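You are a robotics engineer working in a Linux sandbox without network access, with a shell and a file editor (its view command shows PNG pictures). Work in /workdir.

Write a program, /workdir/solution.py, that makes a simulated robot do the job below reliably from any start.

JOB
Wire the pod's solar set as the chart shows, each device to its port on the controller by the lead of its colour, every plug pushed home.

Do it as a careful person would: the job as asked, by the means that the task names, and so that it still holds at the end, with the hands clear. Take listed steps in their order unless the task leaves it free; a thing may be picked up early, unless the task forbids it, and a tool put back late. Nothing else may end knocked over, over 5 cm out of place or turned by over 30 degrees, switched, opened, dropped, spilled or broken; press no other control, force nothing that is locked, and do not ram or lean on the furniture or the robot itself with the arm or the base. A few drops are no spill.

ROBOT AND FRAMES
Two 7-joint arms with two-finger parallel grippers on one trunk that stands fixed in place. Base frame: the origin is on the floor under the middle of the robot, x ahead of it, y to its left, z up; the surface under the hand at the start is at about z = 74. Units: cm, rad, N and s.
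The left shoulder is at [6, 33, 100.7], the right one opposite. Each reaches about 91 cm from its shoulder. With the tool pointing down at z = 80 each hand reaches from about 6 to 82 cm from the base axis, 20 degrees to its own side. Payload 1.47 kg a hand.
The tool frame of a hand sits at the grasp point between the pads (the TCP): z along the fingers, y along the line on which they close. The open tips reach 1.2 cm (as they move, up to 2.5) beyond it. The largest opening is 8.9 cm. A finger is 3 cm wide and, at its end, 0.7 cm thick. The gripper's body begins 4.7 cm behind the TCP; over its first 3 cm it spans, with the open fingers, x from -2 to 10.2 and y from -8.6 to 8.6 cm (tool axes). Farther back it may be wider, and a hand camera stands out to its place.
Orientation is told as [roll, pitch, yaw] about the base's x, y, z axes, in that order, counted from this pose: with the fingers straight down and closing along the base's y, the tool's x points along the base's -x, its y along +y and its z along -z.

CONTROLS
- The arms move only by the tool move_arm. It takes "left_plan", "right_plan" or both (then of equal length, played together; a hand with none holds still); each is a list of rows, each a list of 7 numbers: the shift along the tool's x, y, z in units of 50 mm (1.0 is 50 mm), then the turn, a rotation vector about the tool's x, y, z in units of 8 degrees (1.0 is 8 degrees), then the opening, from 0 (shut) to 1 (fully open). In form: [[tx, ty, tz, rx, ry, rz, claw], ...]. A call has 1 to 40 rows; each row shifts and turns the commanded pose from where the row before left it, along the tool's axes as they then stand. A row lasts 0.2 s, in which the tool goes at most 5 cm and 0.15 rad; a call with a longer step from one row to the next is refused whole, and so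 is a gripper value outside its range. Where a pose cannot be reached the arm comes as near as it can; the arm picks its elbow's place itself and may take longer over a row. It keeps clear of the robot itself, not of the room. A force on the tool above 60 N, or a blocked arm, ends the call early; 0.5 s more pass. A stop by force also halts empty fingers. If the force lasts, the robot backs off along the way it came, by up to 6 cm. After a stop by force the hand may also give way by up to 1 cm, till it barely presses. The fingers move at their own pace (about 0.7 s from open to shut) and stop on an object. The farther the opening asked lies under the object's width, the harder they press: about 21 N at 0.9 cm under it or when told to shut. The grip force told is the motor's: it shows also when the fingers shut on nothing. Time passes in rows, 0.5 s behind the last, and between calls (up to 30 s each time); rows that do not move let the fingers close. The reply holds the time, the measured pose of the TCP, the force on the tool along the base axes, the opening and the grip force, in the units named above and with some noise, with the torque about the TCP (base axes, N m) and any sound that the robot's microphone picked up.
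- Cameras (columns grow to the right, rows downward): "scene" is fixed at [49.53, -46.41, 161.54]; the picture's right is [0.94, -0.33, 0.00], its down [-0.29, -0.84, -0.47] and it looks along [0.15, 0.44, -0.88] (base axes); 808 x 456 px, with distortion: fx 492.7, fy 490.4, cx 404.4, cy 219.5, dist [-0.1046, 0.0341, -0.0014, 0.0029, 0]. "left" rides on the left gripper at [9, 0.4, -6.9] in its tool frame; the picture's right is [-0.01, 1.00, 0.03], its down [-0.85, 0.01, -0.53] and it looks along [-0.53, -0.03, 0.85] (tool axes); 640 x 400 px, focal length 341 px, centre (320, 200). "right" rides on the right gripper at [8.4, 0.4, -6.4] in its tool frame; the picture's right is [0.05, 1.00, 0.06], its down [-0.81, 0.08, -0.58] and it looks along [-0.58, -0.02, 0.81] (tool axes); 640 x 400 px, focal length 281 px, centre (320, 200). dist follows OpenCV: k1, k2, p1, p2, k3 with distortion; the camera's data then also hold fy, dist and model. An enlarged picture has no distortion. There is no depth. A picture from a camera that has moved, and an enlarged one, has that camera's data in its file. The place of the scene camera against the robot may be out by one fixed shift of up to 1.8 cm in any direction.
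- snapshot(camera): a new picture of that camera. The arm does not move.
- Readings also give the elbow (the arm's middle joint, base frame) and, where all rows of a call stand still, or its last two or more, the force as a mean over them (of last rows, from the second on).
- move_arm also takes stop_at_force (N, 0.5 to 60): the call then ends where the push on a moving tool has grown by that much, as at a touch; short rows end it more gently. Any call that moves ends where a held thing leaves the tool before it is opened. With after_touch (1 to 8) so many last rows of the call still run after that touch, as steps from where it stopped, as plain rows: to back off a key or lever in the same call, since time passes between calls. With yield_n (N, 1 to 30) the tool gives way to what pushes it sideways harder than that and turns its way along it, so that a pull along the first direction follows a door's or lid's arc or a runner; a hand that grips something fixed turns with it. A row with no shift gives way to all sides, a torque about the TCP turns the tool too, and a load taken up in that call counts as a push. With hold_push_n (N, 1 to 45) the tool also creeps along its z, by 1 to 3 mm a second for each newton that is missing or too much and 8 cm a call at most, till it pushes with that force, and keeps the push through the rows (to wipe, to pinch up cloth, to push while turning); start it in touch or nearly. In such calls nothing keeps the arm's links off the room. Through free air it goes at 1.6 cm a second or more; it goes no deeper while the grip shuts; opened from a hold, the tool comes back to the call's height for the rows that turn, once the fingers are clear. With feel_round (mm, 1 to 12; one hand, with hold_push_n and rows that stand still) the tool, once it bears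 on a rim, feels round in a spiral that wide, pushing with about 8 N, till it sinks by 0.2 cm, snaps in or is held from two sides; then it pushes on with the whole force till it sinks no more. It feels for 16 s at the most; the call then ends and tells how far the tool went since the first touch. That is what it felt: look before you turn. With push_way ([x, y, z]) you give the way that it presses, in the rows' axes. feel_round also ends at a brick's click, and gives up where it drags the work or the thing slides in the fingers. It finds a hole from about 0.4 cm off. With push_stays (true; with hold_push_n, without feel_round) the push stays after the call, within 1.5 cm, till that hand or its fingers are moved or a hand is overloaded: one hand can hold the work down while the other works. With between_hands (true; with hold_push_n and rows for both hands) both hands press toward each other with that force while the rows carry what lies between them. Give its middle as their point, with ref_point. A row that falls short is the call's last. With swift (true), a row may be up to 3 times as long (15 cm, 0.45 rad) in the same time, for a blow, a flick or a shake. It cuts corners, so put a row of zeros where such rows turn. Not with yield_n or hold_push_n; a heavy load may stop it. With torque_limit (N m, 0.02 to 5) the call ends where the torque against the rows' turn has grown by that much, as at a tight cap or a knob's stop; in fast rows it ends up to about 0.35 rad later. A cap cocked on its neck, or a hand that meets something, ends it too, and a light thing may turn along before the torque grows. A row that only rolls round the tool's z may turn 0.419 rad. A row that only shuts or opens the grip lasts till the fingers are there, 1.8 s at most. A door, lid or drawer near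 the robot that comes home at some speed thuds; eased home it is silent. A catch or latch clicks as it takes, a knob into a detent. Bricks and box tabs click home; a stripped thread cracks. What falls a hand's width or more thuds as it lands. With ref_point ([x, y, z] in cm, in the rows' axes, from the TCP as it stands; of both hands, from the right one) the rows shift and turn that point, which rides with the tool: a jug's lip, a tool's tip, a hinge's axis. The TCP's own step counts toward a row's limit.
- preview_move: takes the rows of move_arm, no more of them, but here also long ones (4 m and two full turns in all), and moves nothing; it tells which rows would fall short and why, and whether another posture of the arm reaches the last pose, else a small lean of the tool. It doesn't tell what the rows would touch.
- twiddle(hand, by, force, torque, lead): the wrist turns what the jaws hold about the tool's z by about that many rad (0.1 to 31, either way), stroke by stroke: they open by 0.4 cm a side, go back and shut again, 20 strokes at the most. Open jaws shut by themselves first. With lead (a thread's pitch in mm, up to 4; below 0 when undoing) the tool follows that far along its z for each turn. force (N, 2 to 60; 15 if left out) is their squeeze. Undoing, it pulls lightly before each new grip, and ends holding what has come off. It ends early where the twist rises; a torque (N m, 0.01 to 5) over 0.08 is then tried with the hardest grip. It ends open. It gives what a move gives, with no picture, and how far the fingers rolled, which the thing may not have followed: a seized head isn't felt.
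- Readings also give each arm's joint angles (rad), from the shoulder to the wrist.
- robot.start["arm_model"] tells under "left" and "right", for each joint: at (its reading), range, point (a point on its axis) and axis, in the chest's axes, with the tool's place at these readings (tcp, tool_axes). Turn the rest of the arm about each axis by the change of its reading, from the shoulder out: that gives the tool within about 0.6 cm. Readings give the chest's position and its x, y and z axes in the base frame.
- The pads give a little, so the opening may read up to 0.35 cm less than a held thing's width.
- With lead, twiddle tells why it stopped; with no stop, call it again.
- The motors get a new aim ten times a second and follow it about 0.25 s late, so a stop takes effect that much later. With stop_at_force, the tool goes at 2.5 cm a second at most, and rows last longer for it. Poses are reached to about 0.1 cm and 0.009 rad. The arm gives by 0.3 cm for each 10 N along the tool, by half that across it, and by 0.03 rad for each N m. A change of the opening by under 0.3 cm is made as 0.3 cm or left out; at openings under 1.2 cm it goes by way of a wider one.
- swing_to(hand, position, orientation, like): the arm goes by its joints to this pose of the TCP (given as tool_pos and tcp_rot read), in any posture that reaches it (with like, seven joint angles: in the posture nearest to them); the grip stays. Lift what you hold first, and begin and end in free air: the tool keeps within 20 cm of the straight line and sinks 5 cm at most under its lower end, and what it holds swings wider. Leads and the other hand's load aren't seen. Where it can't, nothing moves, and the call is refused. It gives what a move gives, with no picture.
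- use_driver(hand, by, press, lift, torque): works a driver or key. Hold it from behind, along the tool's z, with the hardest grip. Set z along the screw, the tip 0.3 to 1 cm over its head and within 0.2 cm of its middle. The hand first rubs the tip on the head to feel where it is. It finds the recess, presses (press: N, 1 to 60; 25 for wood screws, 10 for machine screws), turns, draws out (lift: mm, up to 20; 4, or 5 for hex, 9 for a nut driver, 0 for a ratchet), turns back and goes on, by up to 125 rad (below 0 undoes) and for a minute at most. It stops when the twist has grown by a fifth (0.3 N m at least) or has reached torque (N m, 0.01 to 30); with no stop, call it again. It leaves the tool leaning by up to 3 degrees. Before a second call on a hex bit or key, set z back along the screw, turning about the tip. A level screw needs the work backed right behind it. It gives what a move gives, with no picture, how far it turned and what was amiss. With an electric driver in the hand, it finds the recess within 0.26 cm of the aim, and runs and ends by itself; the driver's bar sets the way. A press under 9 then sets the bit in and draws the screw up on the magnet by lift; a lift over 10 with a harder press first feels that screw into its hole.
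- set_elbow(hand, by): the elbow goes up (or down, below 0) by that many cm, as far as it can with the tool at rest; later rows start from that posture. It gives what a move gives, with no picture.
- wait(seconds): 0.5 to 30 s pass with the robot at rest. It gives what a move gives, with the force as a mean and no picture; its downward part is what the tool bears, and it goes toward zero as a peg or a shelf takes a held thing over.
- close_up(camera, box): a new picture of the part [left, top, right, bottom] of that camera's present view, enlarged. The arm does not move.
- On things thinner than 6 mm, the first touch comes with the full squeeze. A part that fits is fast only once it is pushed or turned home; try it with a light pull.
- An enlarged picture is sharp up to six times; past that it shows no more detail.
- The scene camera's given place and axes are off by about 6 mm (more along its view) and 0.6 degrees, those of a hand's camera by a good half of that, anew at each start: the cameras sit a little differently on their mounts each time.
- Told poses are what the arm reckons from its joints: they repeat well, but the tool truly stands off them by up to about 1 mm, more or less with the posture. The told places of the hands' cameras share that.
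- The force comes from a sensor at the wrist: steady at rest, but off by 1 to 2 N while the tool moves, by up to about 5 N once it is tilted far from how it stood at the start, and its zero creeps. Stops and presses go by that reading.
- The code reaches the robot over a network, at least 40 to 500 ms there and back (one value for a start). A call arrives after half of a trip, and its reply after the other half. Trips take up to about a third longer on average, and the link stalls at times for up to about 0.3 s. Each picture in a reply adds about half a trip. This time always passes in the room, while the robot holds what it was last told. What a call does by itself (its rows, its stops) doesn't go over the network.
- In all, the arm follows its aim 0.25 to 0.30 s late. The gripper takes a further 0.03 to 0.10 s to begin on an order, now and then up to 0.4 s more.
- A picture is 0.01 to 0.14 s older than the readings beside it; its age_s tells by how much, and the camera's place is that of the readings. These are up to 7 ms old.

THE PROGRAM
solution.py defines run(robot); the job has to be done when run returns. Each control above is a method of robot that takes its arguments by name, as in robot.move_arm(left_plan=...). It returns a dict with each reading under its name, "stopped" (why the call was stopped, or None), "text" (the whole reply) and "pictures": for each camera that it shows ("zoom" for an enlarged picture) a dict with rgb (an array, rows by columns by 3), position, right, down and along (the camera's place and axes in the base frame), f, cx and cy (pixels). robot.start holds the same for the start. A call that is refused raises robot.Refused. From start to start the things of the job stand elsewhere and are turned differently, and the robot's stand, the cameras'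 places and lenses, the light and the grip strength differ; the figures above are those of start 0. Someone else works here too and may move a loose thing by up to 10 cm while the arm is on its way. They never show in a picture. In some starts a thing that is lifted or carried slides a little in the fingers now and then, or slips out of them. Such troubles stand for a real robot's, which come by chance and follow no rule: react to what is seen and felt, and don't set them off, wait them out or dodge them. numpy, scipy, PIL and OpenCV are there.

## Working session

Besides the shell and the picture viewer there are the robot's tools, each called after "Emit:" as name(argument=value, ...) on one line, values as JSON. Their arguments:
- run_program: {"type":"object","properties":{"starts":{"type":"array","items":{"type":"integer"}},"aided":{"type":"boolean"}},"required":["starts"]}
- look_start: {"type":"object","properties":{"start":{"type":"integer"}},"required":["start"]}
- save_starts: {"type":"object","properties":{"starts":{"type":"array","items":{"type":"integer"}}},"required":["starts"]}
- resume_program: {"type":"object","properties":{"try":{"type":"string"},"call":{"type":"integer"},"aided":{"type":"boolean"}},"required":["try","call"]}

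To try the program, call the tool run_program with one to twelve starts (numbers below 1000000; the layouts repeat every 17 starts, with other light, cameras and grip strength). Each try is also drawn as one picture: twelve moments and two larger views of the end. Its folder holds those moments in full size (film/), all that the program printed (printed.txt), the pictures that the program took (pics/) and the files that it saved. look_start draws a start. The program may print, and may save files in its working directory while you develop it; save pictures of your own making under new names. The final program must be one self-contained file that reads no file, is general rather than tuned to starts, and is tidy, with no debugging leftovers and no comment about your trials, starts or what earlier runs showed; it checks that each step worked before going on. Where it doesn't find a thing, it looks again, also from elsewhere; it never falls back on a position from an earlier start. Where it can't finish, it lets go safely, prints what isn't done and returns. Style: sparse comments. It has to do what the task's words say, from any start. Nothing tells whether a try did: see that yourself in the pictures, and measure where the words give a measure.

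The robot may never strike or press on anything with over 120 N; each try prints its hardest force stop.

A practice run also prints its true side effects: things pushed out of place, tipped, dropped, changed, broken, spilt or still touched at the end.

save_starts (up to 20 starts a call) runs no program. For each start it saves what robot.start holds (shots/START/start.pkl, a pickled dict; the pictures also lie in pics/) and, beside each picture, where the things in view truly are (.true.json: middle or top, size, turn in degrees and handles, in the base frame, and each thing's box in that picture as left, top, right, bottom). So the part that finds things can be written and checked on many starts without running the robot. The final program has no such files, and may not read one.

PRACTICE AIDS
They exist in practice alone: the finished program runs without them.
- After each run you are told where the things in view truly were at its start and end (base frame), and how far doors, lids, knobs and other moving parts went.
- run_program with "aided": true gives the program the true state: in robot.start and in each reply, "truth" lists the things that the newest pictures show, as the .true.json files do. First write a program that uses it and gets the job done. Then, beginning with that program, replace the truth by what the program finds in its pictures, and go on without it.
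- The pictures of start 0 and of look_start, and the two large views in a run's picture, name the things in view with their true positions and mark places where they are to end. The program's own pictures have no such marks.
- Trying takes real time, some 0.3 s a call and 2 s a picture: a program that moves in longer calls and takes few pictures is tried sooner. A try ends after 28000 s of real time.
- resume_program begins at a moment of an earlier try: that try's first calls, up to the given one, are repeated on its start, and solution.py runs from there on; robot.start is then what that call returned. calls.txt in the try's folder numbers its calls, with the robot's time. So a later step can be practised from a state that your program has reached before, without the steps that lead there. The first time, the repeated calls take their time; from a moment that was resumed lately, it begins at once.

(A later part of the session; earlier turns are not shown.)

```bash
cd /workdir && ls && wc -l src/* && cat src/w_job.py
```

```text
base.py
build.py
cal0.pkl
cal11.pkl
crop.py
edit.py
head.py
ld.py
lg
lib.py
lint.py
mont.py
off.py
pics
pp
runs
seg
shots
sm
solution.py
src
src_015
src_016
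src_019
st
start0
t_ba.py
t_chart.py
t_clear.py
t_cov.py
t_d.py
t_dim.py
t_dis.py
t_err.py
t_fit.py
t_held.py
t_hi.py
t_home.py
t_ik.py
t_lab.py
t_lay.py
t_lean.py
t_len.py
t_over.py
t_press.py
t_r.py
t_s.py
t_sv.py
t_tilt.py
t_top.py
v
  100 src/a_view.py
   39 src/b_board.py
  189 src/c_hand.py
   97 src/d_survey.py
   48 src/dbg.py
  206 src/e_plug.py
   65 src/f_chart.py
  268 src/g_moves.py
  343 src/w_job.py
   67 src/x_aided.py
   12 src/x_data.py
   26 src/x_exp1.py
   13 src/x_exp2.py
 1473 total


class Job:
    def __init__(self, robot):
        self.hands = [Hand(robot, name) for name in SIDE]
        self.board, self.wiring, self.home, self.overviews = None, {}, set(), []

    def work(self):
        for hand in self.hands:
            hand.grip(OPEN)
            park(hand)
        self.board, views = survey(self.hands)
        pickle.dump(self.board.sockets, open("sockets.pkl", "wb"))  #DBG
        Plug.size = self.board.size
        self.wiring = read_chart(self.hands, self.board, views)
        spans = {colour: np.ptp(self.board.left_of(self.board.sockets[list(ends)])) for colour, ends in self.wiring.items()}
        for _ in range(3):
            # A short run leaves a big loop that gets in the way, so those come last.
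            for colour in sorted(spans, key=lambda colour: spans[colour] if spans[colour] > 20 else 100 - spans[colour]):
                self.wire(colour)
            if self.attempt(self.inspect, range(10)) and len(self.home) == 10:
                return

    def attempt(self, step, *arguments):
        try:
            step(*arguments)
            return True
        except Setback as setback:
            print("Setback:", setback)
            DBG.say("SETBACK", setback); DBG.colour = None; DBG.scene(self.hands[0].robot, np.array([55, 0, 79]), 32, "setback")  #DBG
            return False

    def wire(self, colour):
        troubles = 0
        for _ in range(8):
            if self.open_ends(colour):
                troubles = 0 if self.attempt(self.advance, colour, troubles) else troubles + 1

    def advance(self, colour, troubles):
        """Plugs in one end of the lead, or does what has to be done before."""
        ends = self.open_ends(colour)
        plugs = self.loose_plugs(colour, len(ends))
        if len(plugs) < len(ends):
            self.inspect(self.wiring[colour])
            if self.open_ends(colour) != ends:
                return
        if len(ends) == 1 and (not plugs or troubles > 3):
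            self.lay_anew(self.other_end(ends[0]))
        else:
            self.connect(*self.next_end(plugs, ends, troubles), troubles)

    def open_ends(self, colour):
        return [k for k in self.wiring[colour] if k not in self.home]

    def colour_of(self, k):
        return next(colour for colour, ends in self.wiring.items() if k in ends)

    def other_end(self, k):
        return sum(self.wiring[self.colour_of(k)]) - k

    def table_grid(self):
        return Grid(self.board.point(20, 0, RADIUS * Plug.size), 56, 17.5, 4, self.board.turn)

    def loose_plugs(self, colour, wanted):
        """The plugs of that colour on the table, seen from the parked hands and, if need be, from elsewhere."""
        self.clear_hands()
        self.overviews = [hand.look() for hand in self.hands]
        found = self.examine(colour, zip(self.hands, self.overviews), wanted, [])
        for front, out, turn, tilt in ((20, 8, 0, 0.55), (13, 30, 0.3, 0.45), (24, 16, -0.5, 0.25)):
            for hand in self.hands:
                pose = self.board.point(front, out * hand.side, 30), attitude(turn * hand.side, tilt)
                if sum(plug.score > 0.68 for plug in found) < wanted and hand.posture(*pose) is not None:
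                    hand.swing(*pose)
                    found = self.examine(colour, [(hand, hand.look())], wanted, found)
                    park(hand, self.board)
        return [plug for plug in found if plug.score > 0.55][:wanted]

    def examine(self, colour, views, wanted, found):
        hints = [(plug, hand) for hand, view in views for plug in Sighting(view, colour).lying(self.table_grid())]
        for hint, hand in sorted(hints, key=lambda pair: -pair[0].score)[:5]:
            sure = [plug for plug in found if plug.score > 0.68]
            if len(sure) < wanted and hint.score > 0.3 and all(np.linalg.norm(p.centre - hint.centre) > 2.5 for p in sure):
                plug = lying_plug(hand.zoom(hint.centre, 4.5), colour, hint.centre, 3)
                DBG.say("HINT", colour, hint.centre, "%.2f" % hint.score, plug and "%.2f" % plug.score)  #DBG
                found = distinct(found + [plug]) if plug else found
        return found

    def next_end(self, plugs, ends, troubles):
        """A plug and its socket. The device's end comes first as a rule, since the other then lands mid-table."""
        if not plugs:
            raise Setback("no loose plug is in sight")

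        def trouble_with(plug):
            distance = np.linalg.norm(plug.centre - self.board.sockets[ends[0]])
            return distance + 50 * (not self.hand_for(ends[0], plug) or self.board.front_of(plug.centre) < 5)

        choice = troubles // 2 % len(plugs)
        plug = sorted(plugs, key=trouble_with)[choice]
        to_device = (choice == 0 and len(plugs) == 2) or self.hand_for(ends[0], plug)
        return plug, ends[0 if to_device else -1]

    def hand_for(self, k, plug=None):
        """The hand that can best serve socket k and take the plug there, or None."""
        options = []
        for hand in self.hands:
            pose, socket = socket_pose(hand, self.board, k), self.board.sockets[k]
            across = -hand.side * (np.array([(plug.centre if plug else socket)[1], socket[1]]) - self.board.centre[1] / 2)
            if pose and across.max() < 16 and (not plug or can_stoop(hand, *grasp_pose(self.board, plug))):
                options.append((across.sum() + 60 * abs(bearing(pose[1][:, 2]) - self.board.turn), hand))
        return min(options, key=lambda option: option[0], default=(0, None))[1]

    def look_closely(self, hand, plug):
        """Brings the hand over the plug and finds it anew, with what lies round it."""
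        colour = plug.colour
        for looks_left in (2, 1, 0):
            pos, R = grasp_pose(self.board, plug)
            for R in (R, attitude(bearing(plug.way), -LEAN), attitude(0, 0)):
                if hand.posture(*hover(pos, R)) is not None:
                    break
            hand.travel(*hover(pos, R), 1)
            near = np.r_[plug.centre[:2], self.board.table + RADIUS * Plug.size]
            view = hand.zoom(near, 4.2)
            expected, plug = plug, lying_plug(view, colour, near, 3)
            if plug and plug.score > 0.55:
                DBG.say("CLOSE", colour, plug.centre, plug.way, "%.2f" % plug.score, "front %.1f" % self.board.front_of(plug.centre)); DBG.plug(hand, colour)  #DBG
                if plug.way @ expected.way > 0.97 or not looks_left:
                    return plug, Clutter(self.board, [view], plug, Grid(np.r_[plug.centre[:2], near[2]], 6, 6, 8))
            else:
                plug = next(iter(Sighting(hand.look(), colour).lying(Grid(near, 12, 12, 4))), None)
                if not plug or plug.score < 0.45:
                    break
        raise Setback("the plug isn't where it was")

    def connect(self, plug, k, troubles):
        board = self.board
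        for tugs in range(4):
            chosen = self.hand_for(k, plug)
            hand = chosen or self.hands[int(plug.centre[1] < board.centre[1] / 2)]
            park(self.hands[hand is self.hands[0]], board)
            plug, clutter = self.look_closely(hand, plug)
            pos, R = grasp_pose(board, plug)
            crowded = np.sum(clutter.under_fingers(pos + 0.1 * UP, R, OPEN) > 0.08) > 2
            outlying = abs(board.left_of(plug.along(10))) > 46
            DBG.say("PLAN", hand.name, k, "unchosen" * (not chosen), "crowded" * bool(crowded), "outlying" * bool(outlying), troubles)  #DBG
            if chosen and can_stoop(hand, pos, R) and not outlying and (tugs > 1 or not crowded) and (tugs or troubles % 3 < 2):
                gripped = grasp(hand, board, plug)
                lifted = pos + 10 * UP - board.ahead * max(0, 13 - board.front_of(pos))
                DBG.plug(hand, plug.colour); DBG.colour = plug.colour  #DBG
                hand.go((pos + 4 * UP, R), (lifted, R), step=1.5)
                return self.carry(hand, gripped, k, (lifted - 10 * UP, R))
            plug = self.tug(hand, plug, clutter, k, chosen is None, troubles)
        raise Setback("the plug won't lie where it can be taken")

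    def room(self, plug):
        """The table's points, and a function that tells how far points are from the other leads."""
        grid = self.table_grid()
        clutter = Clutter(self.board, self.overviews, plug, grid)
        room = (ndimage.distance_transform_edt(~clutter.others & clutter.seen) / grid.scale).astype(np.float32)
        return grid.points(), lambda points: sample(room, grid.cell(points))

    def free_spot(self, plug, way, k, hand_over):
        board, (points, room) = self.board, self.room(plug)
        moved = np.linalg.norm(points - plug.centre, axis=2)
        front = board.front_of(points)
        cost = 0.07 * moved - 0.03 * (points - plug.centre) @ level(plug.way)
        cost -= np.minimum(np.min([room(points + a * way) for a in (-1.5, 0, 1.5)], 0), 3)
        excesses = [8 - front, front - 23, np.abs(board.left_of(points + 10 * way)) - 42, 2.5 - moved]
        other = self.other_end(k)
        if other in self.home:
            excesses.append(np.linalg.norm(points - board.sockets[other], axis=2) - TRAILING)
        if hand_over:
            excesses.append((np.abs(board.left_of(points) - board.left_of(board.sockets[k]) / 2) - 15) / 3)
        cost += np.clip(excesses, 0, None).sum(0)
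        return points[np.unravel_index(cost.argmin(), cost.shape)]

    def landing_spot(self, hand, k):
        """Where the loose end is to lie once the other one is in socket k."""
        board, socket = self.board, self.board.sockets[k]
        points, room = self.room(Plug(self.colour_of(k), socket, -UP))
        front, away = board.front_of(points), np.linalg.norm(points - socket, axis=2)
        cost = 0.3 * np.abs(away - TRAILING) + 0.08 * np.abs(board.left_of(points))
        cost += np.clip([12 - front, front - 24, np.abs(hand.side * points[..., 1] - 12) - 20], 0, None).sum(0)
        cost -= np.mean([np.minimum(room(points + a * (points - socket)), 4) for a in (-0.1, 0, 0.1)], 0)
        return points[np.unravel_index(cost.argmin(), cost.shape)]

    def tug(self, hand, plug, clutter, k, hand_over, troubles):
        """Moves a plug that can't be taken as it lies to a free spot."""
        board = self.board
        options = pinches(hand, board, plug, clutter)[:4]
        if not options:
            raise Setback("the plug is out of reach")
        pos, R, opening = options[troubles % len(options)]
        turn = 0.0
        if plug.way @ board.ahead > 0.7:
            turn = 0.7 * wrap(bearing(np.sign(plug.way @ board.left) * board.left) - bearing(plug.way))
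        swivel = spin(turn * UP)
        spot = self.free_spot(plug, swivel @ level(plug.way), k, hand_over)
        DBG.say("TUG", R.T @ (plug.centre - pos), "%.1f roll %.2f" % (opening, R[2, 1]), spot - plug.centre)  #DBG
        pinch(hand, board, pos, R, opening)
        end = np.r_[(spot + swivel @ (pos - plug.centre))[:2], hand.pos[2]]
        hand.go((hand.aim[0] + 3 * UP, R), (end + 3 * UP, swivel @ R), step=1.5)
        lay_down(hand, end, swivel @ R)
        return Plug(plug.colour, spot, swivel @ level(plug.way))

    def carry(self, hand, gripped, k, resting):
        """Takes a gripped plug to socket k and plugs it in, or else lays it down at the pose resting."""
        board = self.board
        try:
            if self.other_end(k) not in self.home:
                DBG.say("LAND", self.landing_spot(hand, k))  #DBG
                hoist(hand, board, self.landing_spot(hand, k), board.sockets[k])
            hand.travel(*stage(*socket_pose(hand, board, k)))
            self.plug_in(hand, gripped, k)
        except Setback:
            if hand.holding:
                withdraw(hand, board)
                hand.travel(resting[0] + 10 * UP, resting[1])
                lay_down(hand, *resting)
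            raise
        DBG.colour = None; DBG.say("DONE", gripped.colour, k); DBG.scene(hand.robot, board.point(12, 0, 5), 32, "done")  #DBG

    def line_up(self, hand, gripped, k, stroke):
        """The pose with the pin at the mouth of socket k, from which it first sweeps any cable by that stroke."""
        socket = self.board.sockets[k]
        R = upright(gripped, socket_pose(hand, self.board, k)[1])
        mouth = socket - R @ gripped.along(HALF + PIN)
        for swept in (False, True):
            hand.go((mouth + 2 * UP, R), step=1.5, settle=2)
            guess = Plug(gripped.colour, hand.pos + hand.R @ gripped.centre, hand.R @ gripped.way)
            view = hand.zoom(guess.along(0.6), 2.4)
            plug, hole = held_plug(view, guess, hand.R[:, 1]), find_hole(view, socket, 0.4, 0.5)
            DBG.say("HELD %.2f" % plug.score, gripped.centre, hand.R.T @ (plug.centre - guess.centre), hand.R.T @ (plug.way + UP), "hole", hole if hole is None else hole - socket); DBG.plug(hand, plug.colour)  #DBG
            R = upright(in_hand(hand, plug), R)
            if plug.score < 0.5 or np.linalg.norm(plug.centre - guess.centre) > 0.4 or (R @ hand.R.T @ plug.way)[2] > -0.99:
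                raise Setback("the plug sits badly in the fingers")
            mouth = (socket if hole is None else hole) - R @ hand.R.T @ (plug.along(HALF + PIN) - hand.pos)
            if swept or not covered(view, plug, socket, R):
                return mouth, R
            DBG.say("SWEEP", stroke)  #DBG
            sweep(hand, mouth, R, stroke * self.board.ahead)

    def standing(self, hand, k):
        """The plug in socket k, and how far it stands proud."""
        socket, colour = self.board.sockets[k], self.colour_of(k)
        plug = standing_plug(hand.zoom(socket + 1.5 * UP, 3), colour, socket)
        DBG.say("STAND %d %.2f gap %.2f" % (k, plug.score, plug.along(SEAT)[2] - socket[2]), plug.way); DBG.plug(hand, colour)  #DBG
        return plug, plug.along(SEAT)[2] - socket[2]

    def plug_in(self, hand, gripped, k):
        for ahead, stroke in ((0, 2.4), (0.2, -3.2), (-0.2, 2.4)):
            (mouth, R), snaps = self.line_up(hand, gripped, k, stroke), hand.snaps
            if enter(hand, mouth + ahead * level(R[:, 2]), R):
                let_go(hand, *socket_pose(hand, self.board, k))
                stuck = self.push_home(hand, k, hand.snaps > snaps)
                if k in self.home:
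                    return
                if not stuck:
                    raise Setback("the plug fell over")
                gripped = pull_out(hand, stuck, socket_pose(hand, self.board, k)[1])
        raise Setback("the plug wouldn't go in")

    def push_home(self, hand, k, snapped):
        """Gives the plug in socket k a firm push and notes whether it is home; returns it if it stays proud."""
        (pos, R), socket, snaps = socket_pose(hand, self.board, k), self.board.sockets[k], hand.snaps
        self.home.discard(k)
        plug, proud = self.standing(hand, k)
        if plug.score > 0.5:
            press_on_shoulder(hand, socket, plug, R, snapped and proud < 0.3)
            let_go(hand, pos, R)
            plug, proud = self.standing(hand, k)
        clear = plug.score > 0.7
        if (proud < 0.3 or not clear) if snapped or hand.snaps > snaps else (proud < 0.12 and clear):
            self.home.add(k)
        return plug if k not in self.home and plug.score > 0.5 else None

    def face(self, k):
        """Brings a hand before socket k, and returns it."""
        self.clear_hands()
        hand = self.hand_for(k)
        pose = socket_pose(hand, self.board, k)
        hand.travel(*stage(*pose))
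        hand.go(stand_off(*pose))
        return hand

    def replug(self, hand, plug, k):
        board = self.board
        self.home.discard(k)
        gripped = pull_out(hand, plug, socket_pose(hand, board, k)[1])
        resting = Plug(plug.colour, board.point(14, 0.8 * board.left_of(plug.centre), RADIUS), hand.side * board.left)
        self.carry(hand, gripped, k, grasp_pose(board, resting))

    def lay_anew(self, k):
        """Gets a stray end back onto the table by lifting the lead at its other end, which is in socket k."""
        hand = self.face(k)
        plug, _ = self.standing(hand, k)
        DBG.say("ANEW"); DBG.colour = plug.colour  #DBG
        self.home.discard(k)
        if plug.score > 0.5:
            self.replug(hand, plug, k)

    def inspect(self, sockets):
        """Looks at these sockets, and sees to those that aren't as they were thought to be."""
        board, doubtful, post = self.board, [], None
        for k in sorted(sockets, key=lambda k: board.left_of(board.sockets[k])):
            left = board.left_of(board.sockets[k])
            hand, out = self.hands[int(left < -2)], 4 if abs(left) < 12 else 24
            if post != (hand, out):
                if not post or post[0] is not hand:
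                    self.clear_hands()
                hand.travel(board.point(13, out * hand.side, 13.5), attitude(0.015 * out * hand.side, 0.85))
                post = hand, out
            plug, proud = self.standing(hand, k)
            if (plug.score < 0.7 or proud > 0.17) if k in self.home else plug.score > 0.5:
                doubtful.append(k)
        for k in doubtful:
            DBG.say("DOUBT", k)  #DBG
            hand = self.face(k)
            stuck = self.push_home(hand, k, False)
            if stuck:
                self.replug(hand, stuck, k)

    def clear_hands(self):
        for hand in self.hands:
            if hand.opening < OPEN:
                hand.grip(OPEN)
            if self.board:
                withdraw(hand, self.board)
            park(hand, self.board)

    def report(self):
        undone = [colour for colour in self.wiring if self.open_ends(colour)] if self.wiring else list(COLOURS)
        print("Not wired: " + ", ".join(undone) if undone else "All five leads are wired.")


def run(robot):
    robot = Counted(robot)  #DBG
    job = Job(robot)
    try:
        job.attempt(job.work)
    finally:
        job.attempt(job.clear_hands)
        job.report()
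    DBG.scene(robot, job.board.point(5, 0, 5), 30, "end")  #DBG
```

```bash
cd /workdir && cat src/g_moves.py src/c_hand.py
```

```text
# A plug is taken from above with the fingers leaning toward its pin. With the pin turned down, the hand then
# reaches in from the front, just clear of the table.
LEAN = np.radians(10)
TIP = 2.46
CORNER = np.array([-1.5, 0, TIP])
PIN_IN_HAND = np.array([-2.65, 0, 2.5])
OPEN = 2.1
CABLE = 0.45
# From this height of the hand, a lead hangs clear of the table.
HANGING = 53
# With one end plugged in, the other lies at ease this far from the socket.
TRAILING = 37
BOX_FRONT, PLATE_FRONT, PLATE_HEIGHT = 2.25, 3.2, 0.8


def level(v):
    return unit(v * [1, 1, 0])


def grasp_pose(board, plug):
    """The pose with the fingertips on the table and their corners just behind the front of the plug's body."""
    tilt = np.clip(-np.arcsin(plug.way[2]), -0.15, 0.6) - LEAN
    R = attitude(bearing(-plug.way), tilt)
    corner, square = plug.along(HALF - 0.25), np.cross(plug.way, R[:, 1])
    corner += square * (board.table + 3 * max(0, -np.sin(tilt)) - corner[2]) / square[2]
    return corner - R @ CORNER, R


def hover(pos, R):
    return pos - 11 * R[:, 2], R


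def can_stoop(hand, pos, R):
    postures = (hand.posture(*pose) for pose in ((pos, R), hover(pos, R)))
    return all(q is not None and abs(q[6]) < 2.75 for q in postures)


def stage(pos, R):
    """Where the hand waits in front of a socket that it serves from that pose."""
    return pos - 10 * level(R[:, 2]) + 5 * UP, R


def stand_off(pos, R):
    return pos - 6 * R[:, 2] - 0.8 * UP, R


def socket_pose(hand, board, k):
    """The pose that puts a held pin on the socket's mouth, turned outward till the wrist is at ease; or None."""
    for out in np.radians(np.arange(0, 46, 5)):
        R = attitude(board.turn + out * hand.side, np.pi / 2 - LEAN)
        pos = board.sockets[k] - R @ PIN_IN_HAND
        postures = hand.posture(pos - UP, R), hand.posture(*stage(pos, R))
        if all(q is not None and q[4] > -2.6 and q[6] < 2.88 for q in postures):
            return pos, R
    return None


class Clutter:
    """How high things lie round a plug."""

    def __init__(self, board, views, plug, grid):
        self.board, self.grid = board, grid
        points = grid.points()
        self.heights, self.others = np.zeros(grid.shape, np.float32), np.zeros(grid.shape, bool)
        self.seen = np.any([view.sees(points) for view in views], 0)
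        for view in views:
            for colour in COLOURS:
                sighting = Sighting(view, colour)
                flat, seen = view.flatten(grid, sighting.tint)
                lead = seen & (flat > (0.8 if colour == "yellow" else 0.4))
                if colour == plug.colour:
                    lead &= ~plug.covers(points, 0.25)
                else:
                    self.others |= lead
                self.heights[lead & (self.heights == 0)] = CABLE
                for other in sighting.lying(grid):
                    if other.score > 0.55 and np.linalg.norm(other.centre - plug.centre) > 0.9:
                        self.heights[other.covers(points, 0.05)] = 2 * RADIUS
                        self.others |= other.covers(points, 0.4)
        self.heights[board.front_of(points) < PLATE_FRONT] = PLATE_HEIGHT

    def under_fingers(self, pos, R, opening):
        """How far things would reach up into the fingertips at that pose, spot by spot."""
        spots = [(x, side * (opening / 2 + y), TIP) for x in np.linspace(-1.6, 1.6, 17)
                 for y in np.linspace(-0.15, 0.85, 6) for side in (-1, 1)]
        spots = pos + spots @ R.T
        heights = sample(self.heights, self.grid.cell(spots))
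        return np.clip(heights + self.board.table - spots[:, 2], 0, None)


def stoop(hand, pos, R, opening, via):
    """Brings the open fingers to just above the pose."""
    hand.opening = opening
    if np.linalg.norm(turn_vector(hand.R.T @ R)) > 1:
        hand.travel(*hover(pos, R))
    hand.go(*[(pos + offset, R) for offset in via], step=1.5)


def in_hand(hand, plug):
    return Plug(plug.colour, hand.R.T @ (plug.centre - hand.pos) * [1, 0, 1], hand.R.T @ plug.way * [1, 0, 1])


def upright(gripped, R):
    """The attitude, headed like R, that points the gripped plug down."""
    return attitude(bearing(R[:, 2]), np.clip(np.arctan2(-gripped.way[0], gripped.way[2]), 1.05, 1.45))


def grasp(hand, board, plug):
    """Takes the plug for plugging in, and tells how it lies in the hand's frame."""
    pos, R = grasp_pose(board, plug)
    stoop(hand, pos, R, OPEN, [6 * UP, 1.6 * UP])
    hand.move((pos - 0.5 * UP, R), step=0.1, stop_at_force=3)
    DBG.say("TOUCH", hand.pos - pos)  #DBG
    if hand.pos[2] > pos[2] + 0.3:
        raise Setback("something lies under the fingers")
    hand.grip(0)
    if abs(hand.width - 2 * RADIUS * Plug.size) > 0.15:
        raise Setback("the fingers didn't close on the plug alone")
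    return in_hand(hand, plug)


def pinches(hand, board, plug, clutter):
    """Ways to pinch a plug from above, the freest first, each as a pose and an opening."""
    way, options = level(plug.way), []
    along = np.sign(way @ board.left) * board.left
    cramped = board.front_of(plug.centre) < 5.5
    for shift in (0, -1, 1, -1.8, 1.8, -3, 3):
        opening, choices = 1.85 * Plug.size if abs(shift) < 2.5 else 1.3, []
        for direction, roll, back in product([way, along][:1 + int(cramped and way @ along > 0.9)], (0, 0.15, 0.3), (1, -1)):
            R = spin(-roll * (direction @ board.left) * direction) @ attitude(bearing(-back * direction), 0)
            tips = np.r_[plug.centre[:2], board.table + RADIUS * Plug.size] + shift * direction + 0.3 * R[:, 2]
            corners = tips + [(x, y * (opening / 2 + 0.7), 0) for x in (-1.5, 1.5) for y in (-1, 1)] @ R.T
            squeeze = max(0, BOX_FRONT * board.size - board.front_of(corners).min())
            pos = tips - squeeze * board.ahead - TIP * R[:, 2]
            blocked = np.sort(clutter.under_fingers(pos, R, opening))[-3]
            cost = 6 * blocked ** 2 + 2 * squeeze + 0.2 * abs(shift) + 0.5 * (back < 0) + 3 * (1 - direction @ way)
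            choices.append((cost + abs(roll - 0.25 * cramped), pos, R, opening))
        choices.sort(key=lambda choice: choice[0])
        options += islice((choice for choice in choices if can_stoop(hand, *choice[1:3])), 1)
    return [option[1:] for option in sorted(options, key=lambda option: option[0])]


def pinch(hand, board, pos, R, opening):
    away = -board.ahead * np.clip(0.4 * (5.8 - board.front_of(pos + TIP * R[:, 2])), 0, 0.8)
    stoop(hand, pos, R, opening, [away + 6 * UP, away + 1.7 * UP, 1.4 * UP])
    hand.move((pos, R), step=0.15, stop_at_force=7)
    DBG.say("PINCH", hand.pos - pos, away); hand.look()  #DBG
    hand.grip(0)
    if not hand.holding:
        raise Setback("the fingers closed on nothing")


def lay_down(hand, pos, R):
    hand.move((pos + 1.2 * UP, R), step=2)
    hand.move((pos, R), step=0.1, stop_at_force=3)
    hand.grip(OPEN + 0.3)
    hand.move((pos + 11 * UP, R))


def hoist(hand, board, spot, socket):
    """Lifts the whole lead clear of the others, and starts to lay it out from spot toward socket."""
    R, top = attitude(0, 0.8), board.table + HANGING
    above = np.array([np.clip(hand.pos[0], 46, 54), hand.side * np.clip(hand.side * hand.pos[1], -6, 30), top])
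    over = np.array([np.clip(spot[0] - 5, 42, 56), hand.side * np.clip(hand.side * spot[1], -7, 30), top])
    hand.glide(above, R)
    DBG.picture(None, View(hand.robot.snapshot(camera="scene")["pictures"]["scene"]), "hoist")  #DBG
    hand.go((over, R), step=2, settle=2)
    DBG.picture(None, View(hand.robot.snapshot(camera="scene")["pictures"]["scene"]), "over")  #DBG
    hand.go((over - 8 * UP, R), (over - 24 * UP + 10 * level(socket - spot), R), step=2)


def covered(view, plug, socket, R):
    """Whether a cable shows on the socket, in the gap between the fingers that hold plug above it."""
    middle = view.on_level(view.project(plug.centre), socket[2])
    middle = socket + R[:, 1] * ((middle - socket) @ R[:, 1]) + CABLE / 2 * UP
    for colour in COLOURS:
        aheads = np.linspace(-0.6, 0.2 if colour == plug.colour else 0.6, 9)
        spots = middle + [a * level(R[:, 2]) + b * R[:, 1] for a in aheads for b in (-0.3, 0, 0.3)]
        if sample(tint(view.rgb, colour), view.project(spots)).sum() > 1.5:
            return True
    return False


def sweep(hand, pos, R, stroke):
    """Pushes a cable off the socket with the pin, which is at its mouth at the pose pos."""
    low = pos + 0.17 * UP
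    start = low - 1.8 * unit(stroke)
    hand.go((start + 2 * UP, R), (start, R), (low + stroke, R), (low, R), step=0.6)


def press(hand, R, unloaded, limits):
    """Pushes straight down on a plug, and tells whether it gave way.

    The limits are the greatest loads before it gives way, before it snaps in, and after that."""
    start, snaps = hand.pos, hand.snaps
    # The arm gives forward under the load, so the aim goes back as it goes down.
    down = -UP - 0.35 * level(R[:, 2])
    for _ in range(14):
        sideways = (start - hand.pos) * [1, 1, 0]
        stopped = hand.move((hand.aim[0] + sideways + 0.4 * down, R @ hand.R.T @ hand.aim[1]), step=0.15, settle=2)
        DBG.say("   PRESS", hand.pos - start, hand.force - unloaded)  #DBG
        load, sunk = (hand.force - unloaded)[2], start[2] - hand.pos[2]
        if stopped or sunk > 1.3 or load > limits[2 if hand.snaps > snaps else int(sunk > 0.06)]:
            break
    return sunk > 0.06


def unload(hand):
    hand.move((hand.pos, hand.R), step=0.5, settle=2)


def enter(hand, pos, R):
    """Lowers the pin from the socket's mouth and pushes it on; tells whether it found the hole."""
    hand.go((pos + UP, R), (pos + 0.4 * UP, R), step=0.5, settle=3)
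    unloaded, snaps = hand.force, hand.snaps
    hand.go((pos + (pos - hand.pos) * [1, 1, 0] - 0.4 * UP, R), step=0.15, settle=2)
    DBG.say("   CONTACT", hand.pos - pos, hand.force - unloaded)  #DBG
    if pos[2] - hand.pos[2] < 0.015 * (hand.force - unloaded)[2]:
        return False
    hand.go((hand.aim[0] + (hand.force - unloaded) * [0.04, 0.04, 0] - 0.15 * UP, R), settle=2)
    DBG.say("   EASED", hand.pos - pos, hand.force - unloaded)  #DBG
    gave_way = press(hand, R, unloaded, (10, 17, 5))
    unload(hand)
    return gave_way or hand.snaps > snaps


def press_on_shoulder(hand, socket, plug, R, snapped):
    """Shuts the fingers round the boot of a standing plug and pushes on its body, rocking it if it jams."""
    pos = plug.along(-HALF) + 0.3 * UP - R @ [-1.5, 0, 1.8]
    hand.opening = OPEN
    hand.go((pos - 4 * level(R[:, 2]), R), (pos, R), step=1.5)
    hand.grip(0)
    unloaded, snaps = hand.force, hand.snaps
    if not snapped:
        hand.move((pos + (socket - plug.along(-HALF)) * [1, 1, 0], R))
    press(hand, R, unloaded, (18, 18, 18) if snapped else (33, 33, 18))
    if not snapped and hand.snaps == snaps:
        DBG.say("ROCK")  #DBG
        hand.move(*[(hand.aim[0] + 0.5 * heading(a), hand.aim[1]) for a in range(7)], hand.aim, step=0.2)
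    unload(hand)


def pull_out(hand, plug, R):
    """Draws a plug from its socket, and tells how it lies in the hand's frame."""
    pos = plug.along(HALF + PIN) - R @ PIN_IN_HAND + 0.3 * UP + 0.25 * level(R[:, 2])
    hand.opening = OPEN + 0.2
    hand.go((pos - 3 * R[:, 2], R), (pos, R), step=1.5)
    hand.grip(0)
    gripped = in_hand(hand, plug)
    hand.go((pos + 2 * UP + 0.5 * level(R[:, 2]), R), (pos + 3.5 * UP, R), step=0.3)
    return gripped


def let_go(hand, pos, R):
    """Leaves the plug in its socket and backs off to where the camera sees it."""
    hand.grip(OPEN + 0.2)
    hand.move((hand.aim[0] - 2 * hand.R[:, 2], hand.aim[1]), stand_off(pos, R), step=1.5)


def withdraw(hand, board):
    """Takes the hand up and away from the board."""
    if hand.pos[2] < board.table + 13:
        reaching_in = hand.angles[1] > 1
        back = max(0, (15 if reaching_in else 7) - board.front_of(hand.pos))
        away = hand.pos - back * (level(hand.R[:, 2]) if reaching_in else board.ahead)
        hand.move((hand.aim[0] + 2 * hand.holding * UP, hand.aim[1]), (np.r_[away[:2], board.table + 13.5], hand.aim[1]))
TOOL_DOWN = np.diag([-1.0, 1.0, -1.0])
WIDEST = 8.9


def attitude(turn, tilt):
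    """Tool axes with the camera toward the heading `turn` and the fingers raised that way by `tilt`."""
    c, s, ct, st = np.cos(turn), np.sin(turn), np.cos(tilt), np.sin(tilt)
    return np.array([[ct * c, s, st * c], [ct * s, -c, st * s], [st, 0, -ct]])


def spin(vector):
    return cv2.Rodrigues(np.asarray(vector, float))[0]


def turn_vector(matrix):
    return Rot.from_matrix(matrix).as_rotvec()


class Setback(Exception):
    """A step that didn't work."""


class Hand:
    def __init__(self, robot, name):
        self.robot, self.name, self.side = robot, name, SIDE[name]
        if "arm_model" not in robot.start: robot.start.update({k: v for k, v in DBG.first().items() if k in ("arm_model", "pictures")})  #DBG
        self.model = {key: np.array(value, float) for key, value in robot.start["arm_model"][name].items()}
        self.chest = np.array(robot.start["chest position"], float)
        self.shoulder = self.chest + self.model["point"][0]
        self.fix = np.zeros(6)
        self.snaps = 0
        self.read(robot.start)
        self.aim = (self.pos, self.R)
        self.opening = self.width
        self.mount = (robot.snapshot(camera=name)["pictures"][name], self.pos, self.R)

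    def read(self, reply):
        self.pos = np.array(reply[self.name + "_tool_pos"], float)
        self.R = Rot.from_euler("xyz", reply[self.name + "_tcp_rot"]).as_matrix() @ TOOL_DOWN
        self.force = np.array(reply[self.name + "_contact_force"], float)
        self.width = reply[self.name + "_width"]
        self.joints = np.array(reply[self.name + "_joint angles"], float)
        self.snaps += any("heard" in line and "snap" in line for line in reply["text"].splitlines())
        if reply["stopped"] or "out of reach" in reply["text"]:
            self.aim = (self.pos, self.R)
        DBG.reply(self, reply, "swing" * (DBG.who() == "swing"))  #DBG
        return reply["stopped"]

    @property
    def angles(self):
        return np.arctan2(self.R[0, 1], -self.R[1, 1]), np.arctan2(self.R[2, 0], -self.R[2, 2])

    @property
    def holding(self):
        return self.opening == 0 and self.width > 0.3

    def chain(self, q):
        """Points and axes of the joints, and the tool's place and axes, at the joint angles q."""
        m = self.model
        R, t = np.eye(3), self.chest
        points, axes = [], []
        for point, axis, angle in zip(m["point"], m["axis"], q - m["at"]):
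            points.append(R @ point + t)
            axes.append(R @ axis)
            R = R @ spin(axis * angle)
            t = points[-1] - R @ point
        return np.array(points), np.array(axes), R @ m["tcp"] + t, R @ m["tool_axes"].T

    def posture(self, pos, R):
        """Joint angles for a pose with the elbow up and the wrist well bent, or None."""
        for twist in (0.0, -1.8):
            q = np.array([-self.side * bearing(pos - self.shoulder), 0.2, 0.2, 1.8, twist, 1.2, 0.0])
            _, axes, _, now = self.chain(q)
            q[6] = axes[6] @ turn_vector(R @ now.T)
            free = [0, 1, 3, 4, 5, 6]
            for _ in range(25):
                points, axes, tcp, now = self.chain(q)
                miss = np.r_[(pos - tcp) / 30, turn_vector(R @ now.T)]
                if np.abs(miss).max() < 1e-3:
                    break
                J = np.c_[np.cross(axes, tcp - points) / 30, axes][free].T
                step = np.linalg.solve(J.T @ J + 1e-3 * np.eye(6), J.T @ miss)
                q[free] += step * min(1, 0.5 / np.abs(step).max())
            q = wrap(q)
            if np.abs(miss).max() < 1e-3 and 0.55 < q[3] < 3.0 and -2.75 < q[4] < 1.3 and q[5] > 0.3 and abs(q[6]) < 2.9:
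                return q
        return None

    def swing(self, pos, R):
        like = self.posture(pos, R)
        if like is None:
            raise Setback(f"the {self.name} hand can't reach there")
        try:
            reply = self.robot.swing_to(hand=self.name, position=[float(v) for v in pos], like=like.tolist(),
                                        orientation=Rot.from_matrix(R @ TOOL_DOWN).as_euler("xyz").tolist())
        except self.robot.Refused as refusal:
            raise Setback(str(refusal))
        self.aim = (pos, R)
        if self.read(reply):
            raise Setback(f"the {self.name} arm was stopped")

    def travel(self, pos, R, halvings=2):
        """Swings there, in parts where one swing would stray from the straight line."""
        like = self.posture(pos, R)
        if like is not None and halvings:
            middle = (self.pos + pos) / 2
            _, _, strayed, middle_R = self.chain((self.joints + like) / 2)
            if np.linalg.norm(strayed - middle) > 3 and self.posture(middle, middle_R) is not None:
                self.travel(middle, middle_R, halvings - 1)
                return self.travel(pos, R, halvings - 1)
        self.swing(pos, R)

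    def rows(self, way, step, turn):
        (pos, R), rows = self.aim, []
        for goal, goal_R in way:
            shift, twist = goal - pos, turn_vector(R.T @ goal_R)
            n = int(np.ceil(max(np.linalg.norm(shift) / step, np.linalg.norm(twist) / turn, 1)))
            for _ in range(n):
                rows.append([*(R.T @ shift / n / 5), *(np.degrees(twist) / n / 8)])
                R = R @ spin(twist / n)
            pos = goal
        return rows

    def play(self, rows, **options):
        plan = [[float(v) for v in row] + [float(min(self.opening / WIDEST, 1))] for row in rows]
        for i in range(0, len(plan), 40):
            try:
                stopped = self.read(self.robot.move_arm(**{self.name + "_plan": plan[i:i + 40]}, **options))
            except self.robot.Refused as refusal:
                raise Setback(str(refusal))
            if stopped:
                return stopped
        return None

    def move(self, *way, step=3.0, turn=0.12, settle=0, **options):
        """Goes straight from pose to pose; tells why it was stopped, if it was."""
        rows = self.rows(way, step, turn) + [[0] * 6] * settle
        self.aim = way[-1]
        return self.play(rows, **options)

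    def go(self, *way, **options):
        """A move that has to get there."""
        stopped = self.move(*way, **options)
        if stopped or np.linalg.norm(self.pos - way[-1][0]) > 1.5:
            raise Setback(f"the {self.name} hand didn't get there: {stopped}")

    def glide(self, pos, R):
        """Goes there at an even pace, turning the way that the joints allow."""
        goal = self.posture(pos, R)
        if goal is None:
            raise Setback(f"the {self.name} hand can't reach there")
        way = [(self.pos + (pos - self.pos) * t, self.chain(self.joints + (goal - self.joints) * t)[3]) for t in (1 / 3, 2 / 3)]
        self.go(*way, (pos, R), step=2)

    def rest(self, rows=3, **options):
        return self.play([[0] * 6] * rows, **options)

    def grip(self, opening):
        self.opening = opening
        self.rest()

    def look(self):
        view = View(self.robot.snapshot(camera=self.name)["pictures"][self.name], self.fix)
        DBG.picture(self, view, DBG.who())  #DBG
        return view

    def view_from(self, pos, R):
        """The camera's geometry with the tool at that pose."""
        pic, pos_then, R_then = self.mount
        change = R @ R_then.T
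        moved = {key: change @ pic[key] for key in ("right", "down", "along")}
        return View({**pic, **moved, "position": pos + change @ (pic["position"] - pos_then)}, self.fix)

    def zoom(self, point, radius):
        """An enlarged picture of what lies within radius of point."""
        view = self.view_from(self.pos, self.R)
        share = np.clip(2 * radius * view.f / ((point - view.eye) @ view.axes[2]) / view.size[1], 1 / 6, 0.9)
        corner = np.clip(view.project(point) - share * view.size / 2, 0, (1 - share) * view.size)
        box = [int(v) for v in (*corner, *(corner + share * view.size))]
        view = View(self.robot.close_up(camera=self.name, box=box)["pictures"]["zoom"], self.fix)
        DBG.picture(self, view, DBG.who())  #DBG
        return view

    def facing(self, target, R, distance, above=0.12):
        """The tool's place from which the camera has target at that distance, clear of the fingers."""
        view = self.view_from(np.zeros(3), R)
        return target - view.eye - distance * unit(view.axes[2] - above * view.axes[1])
```

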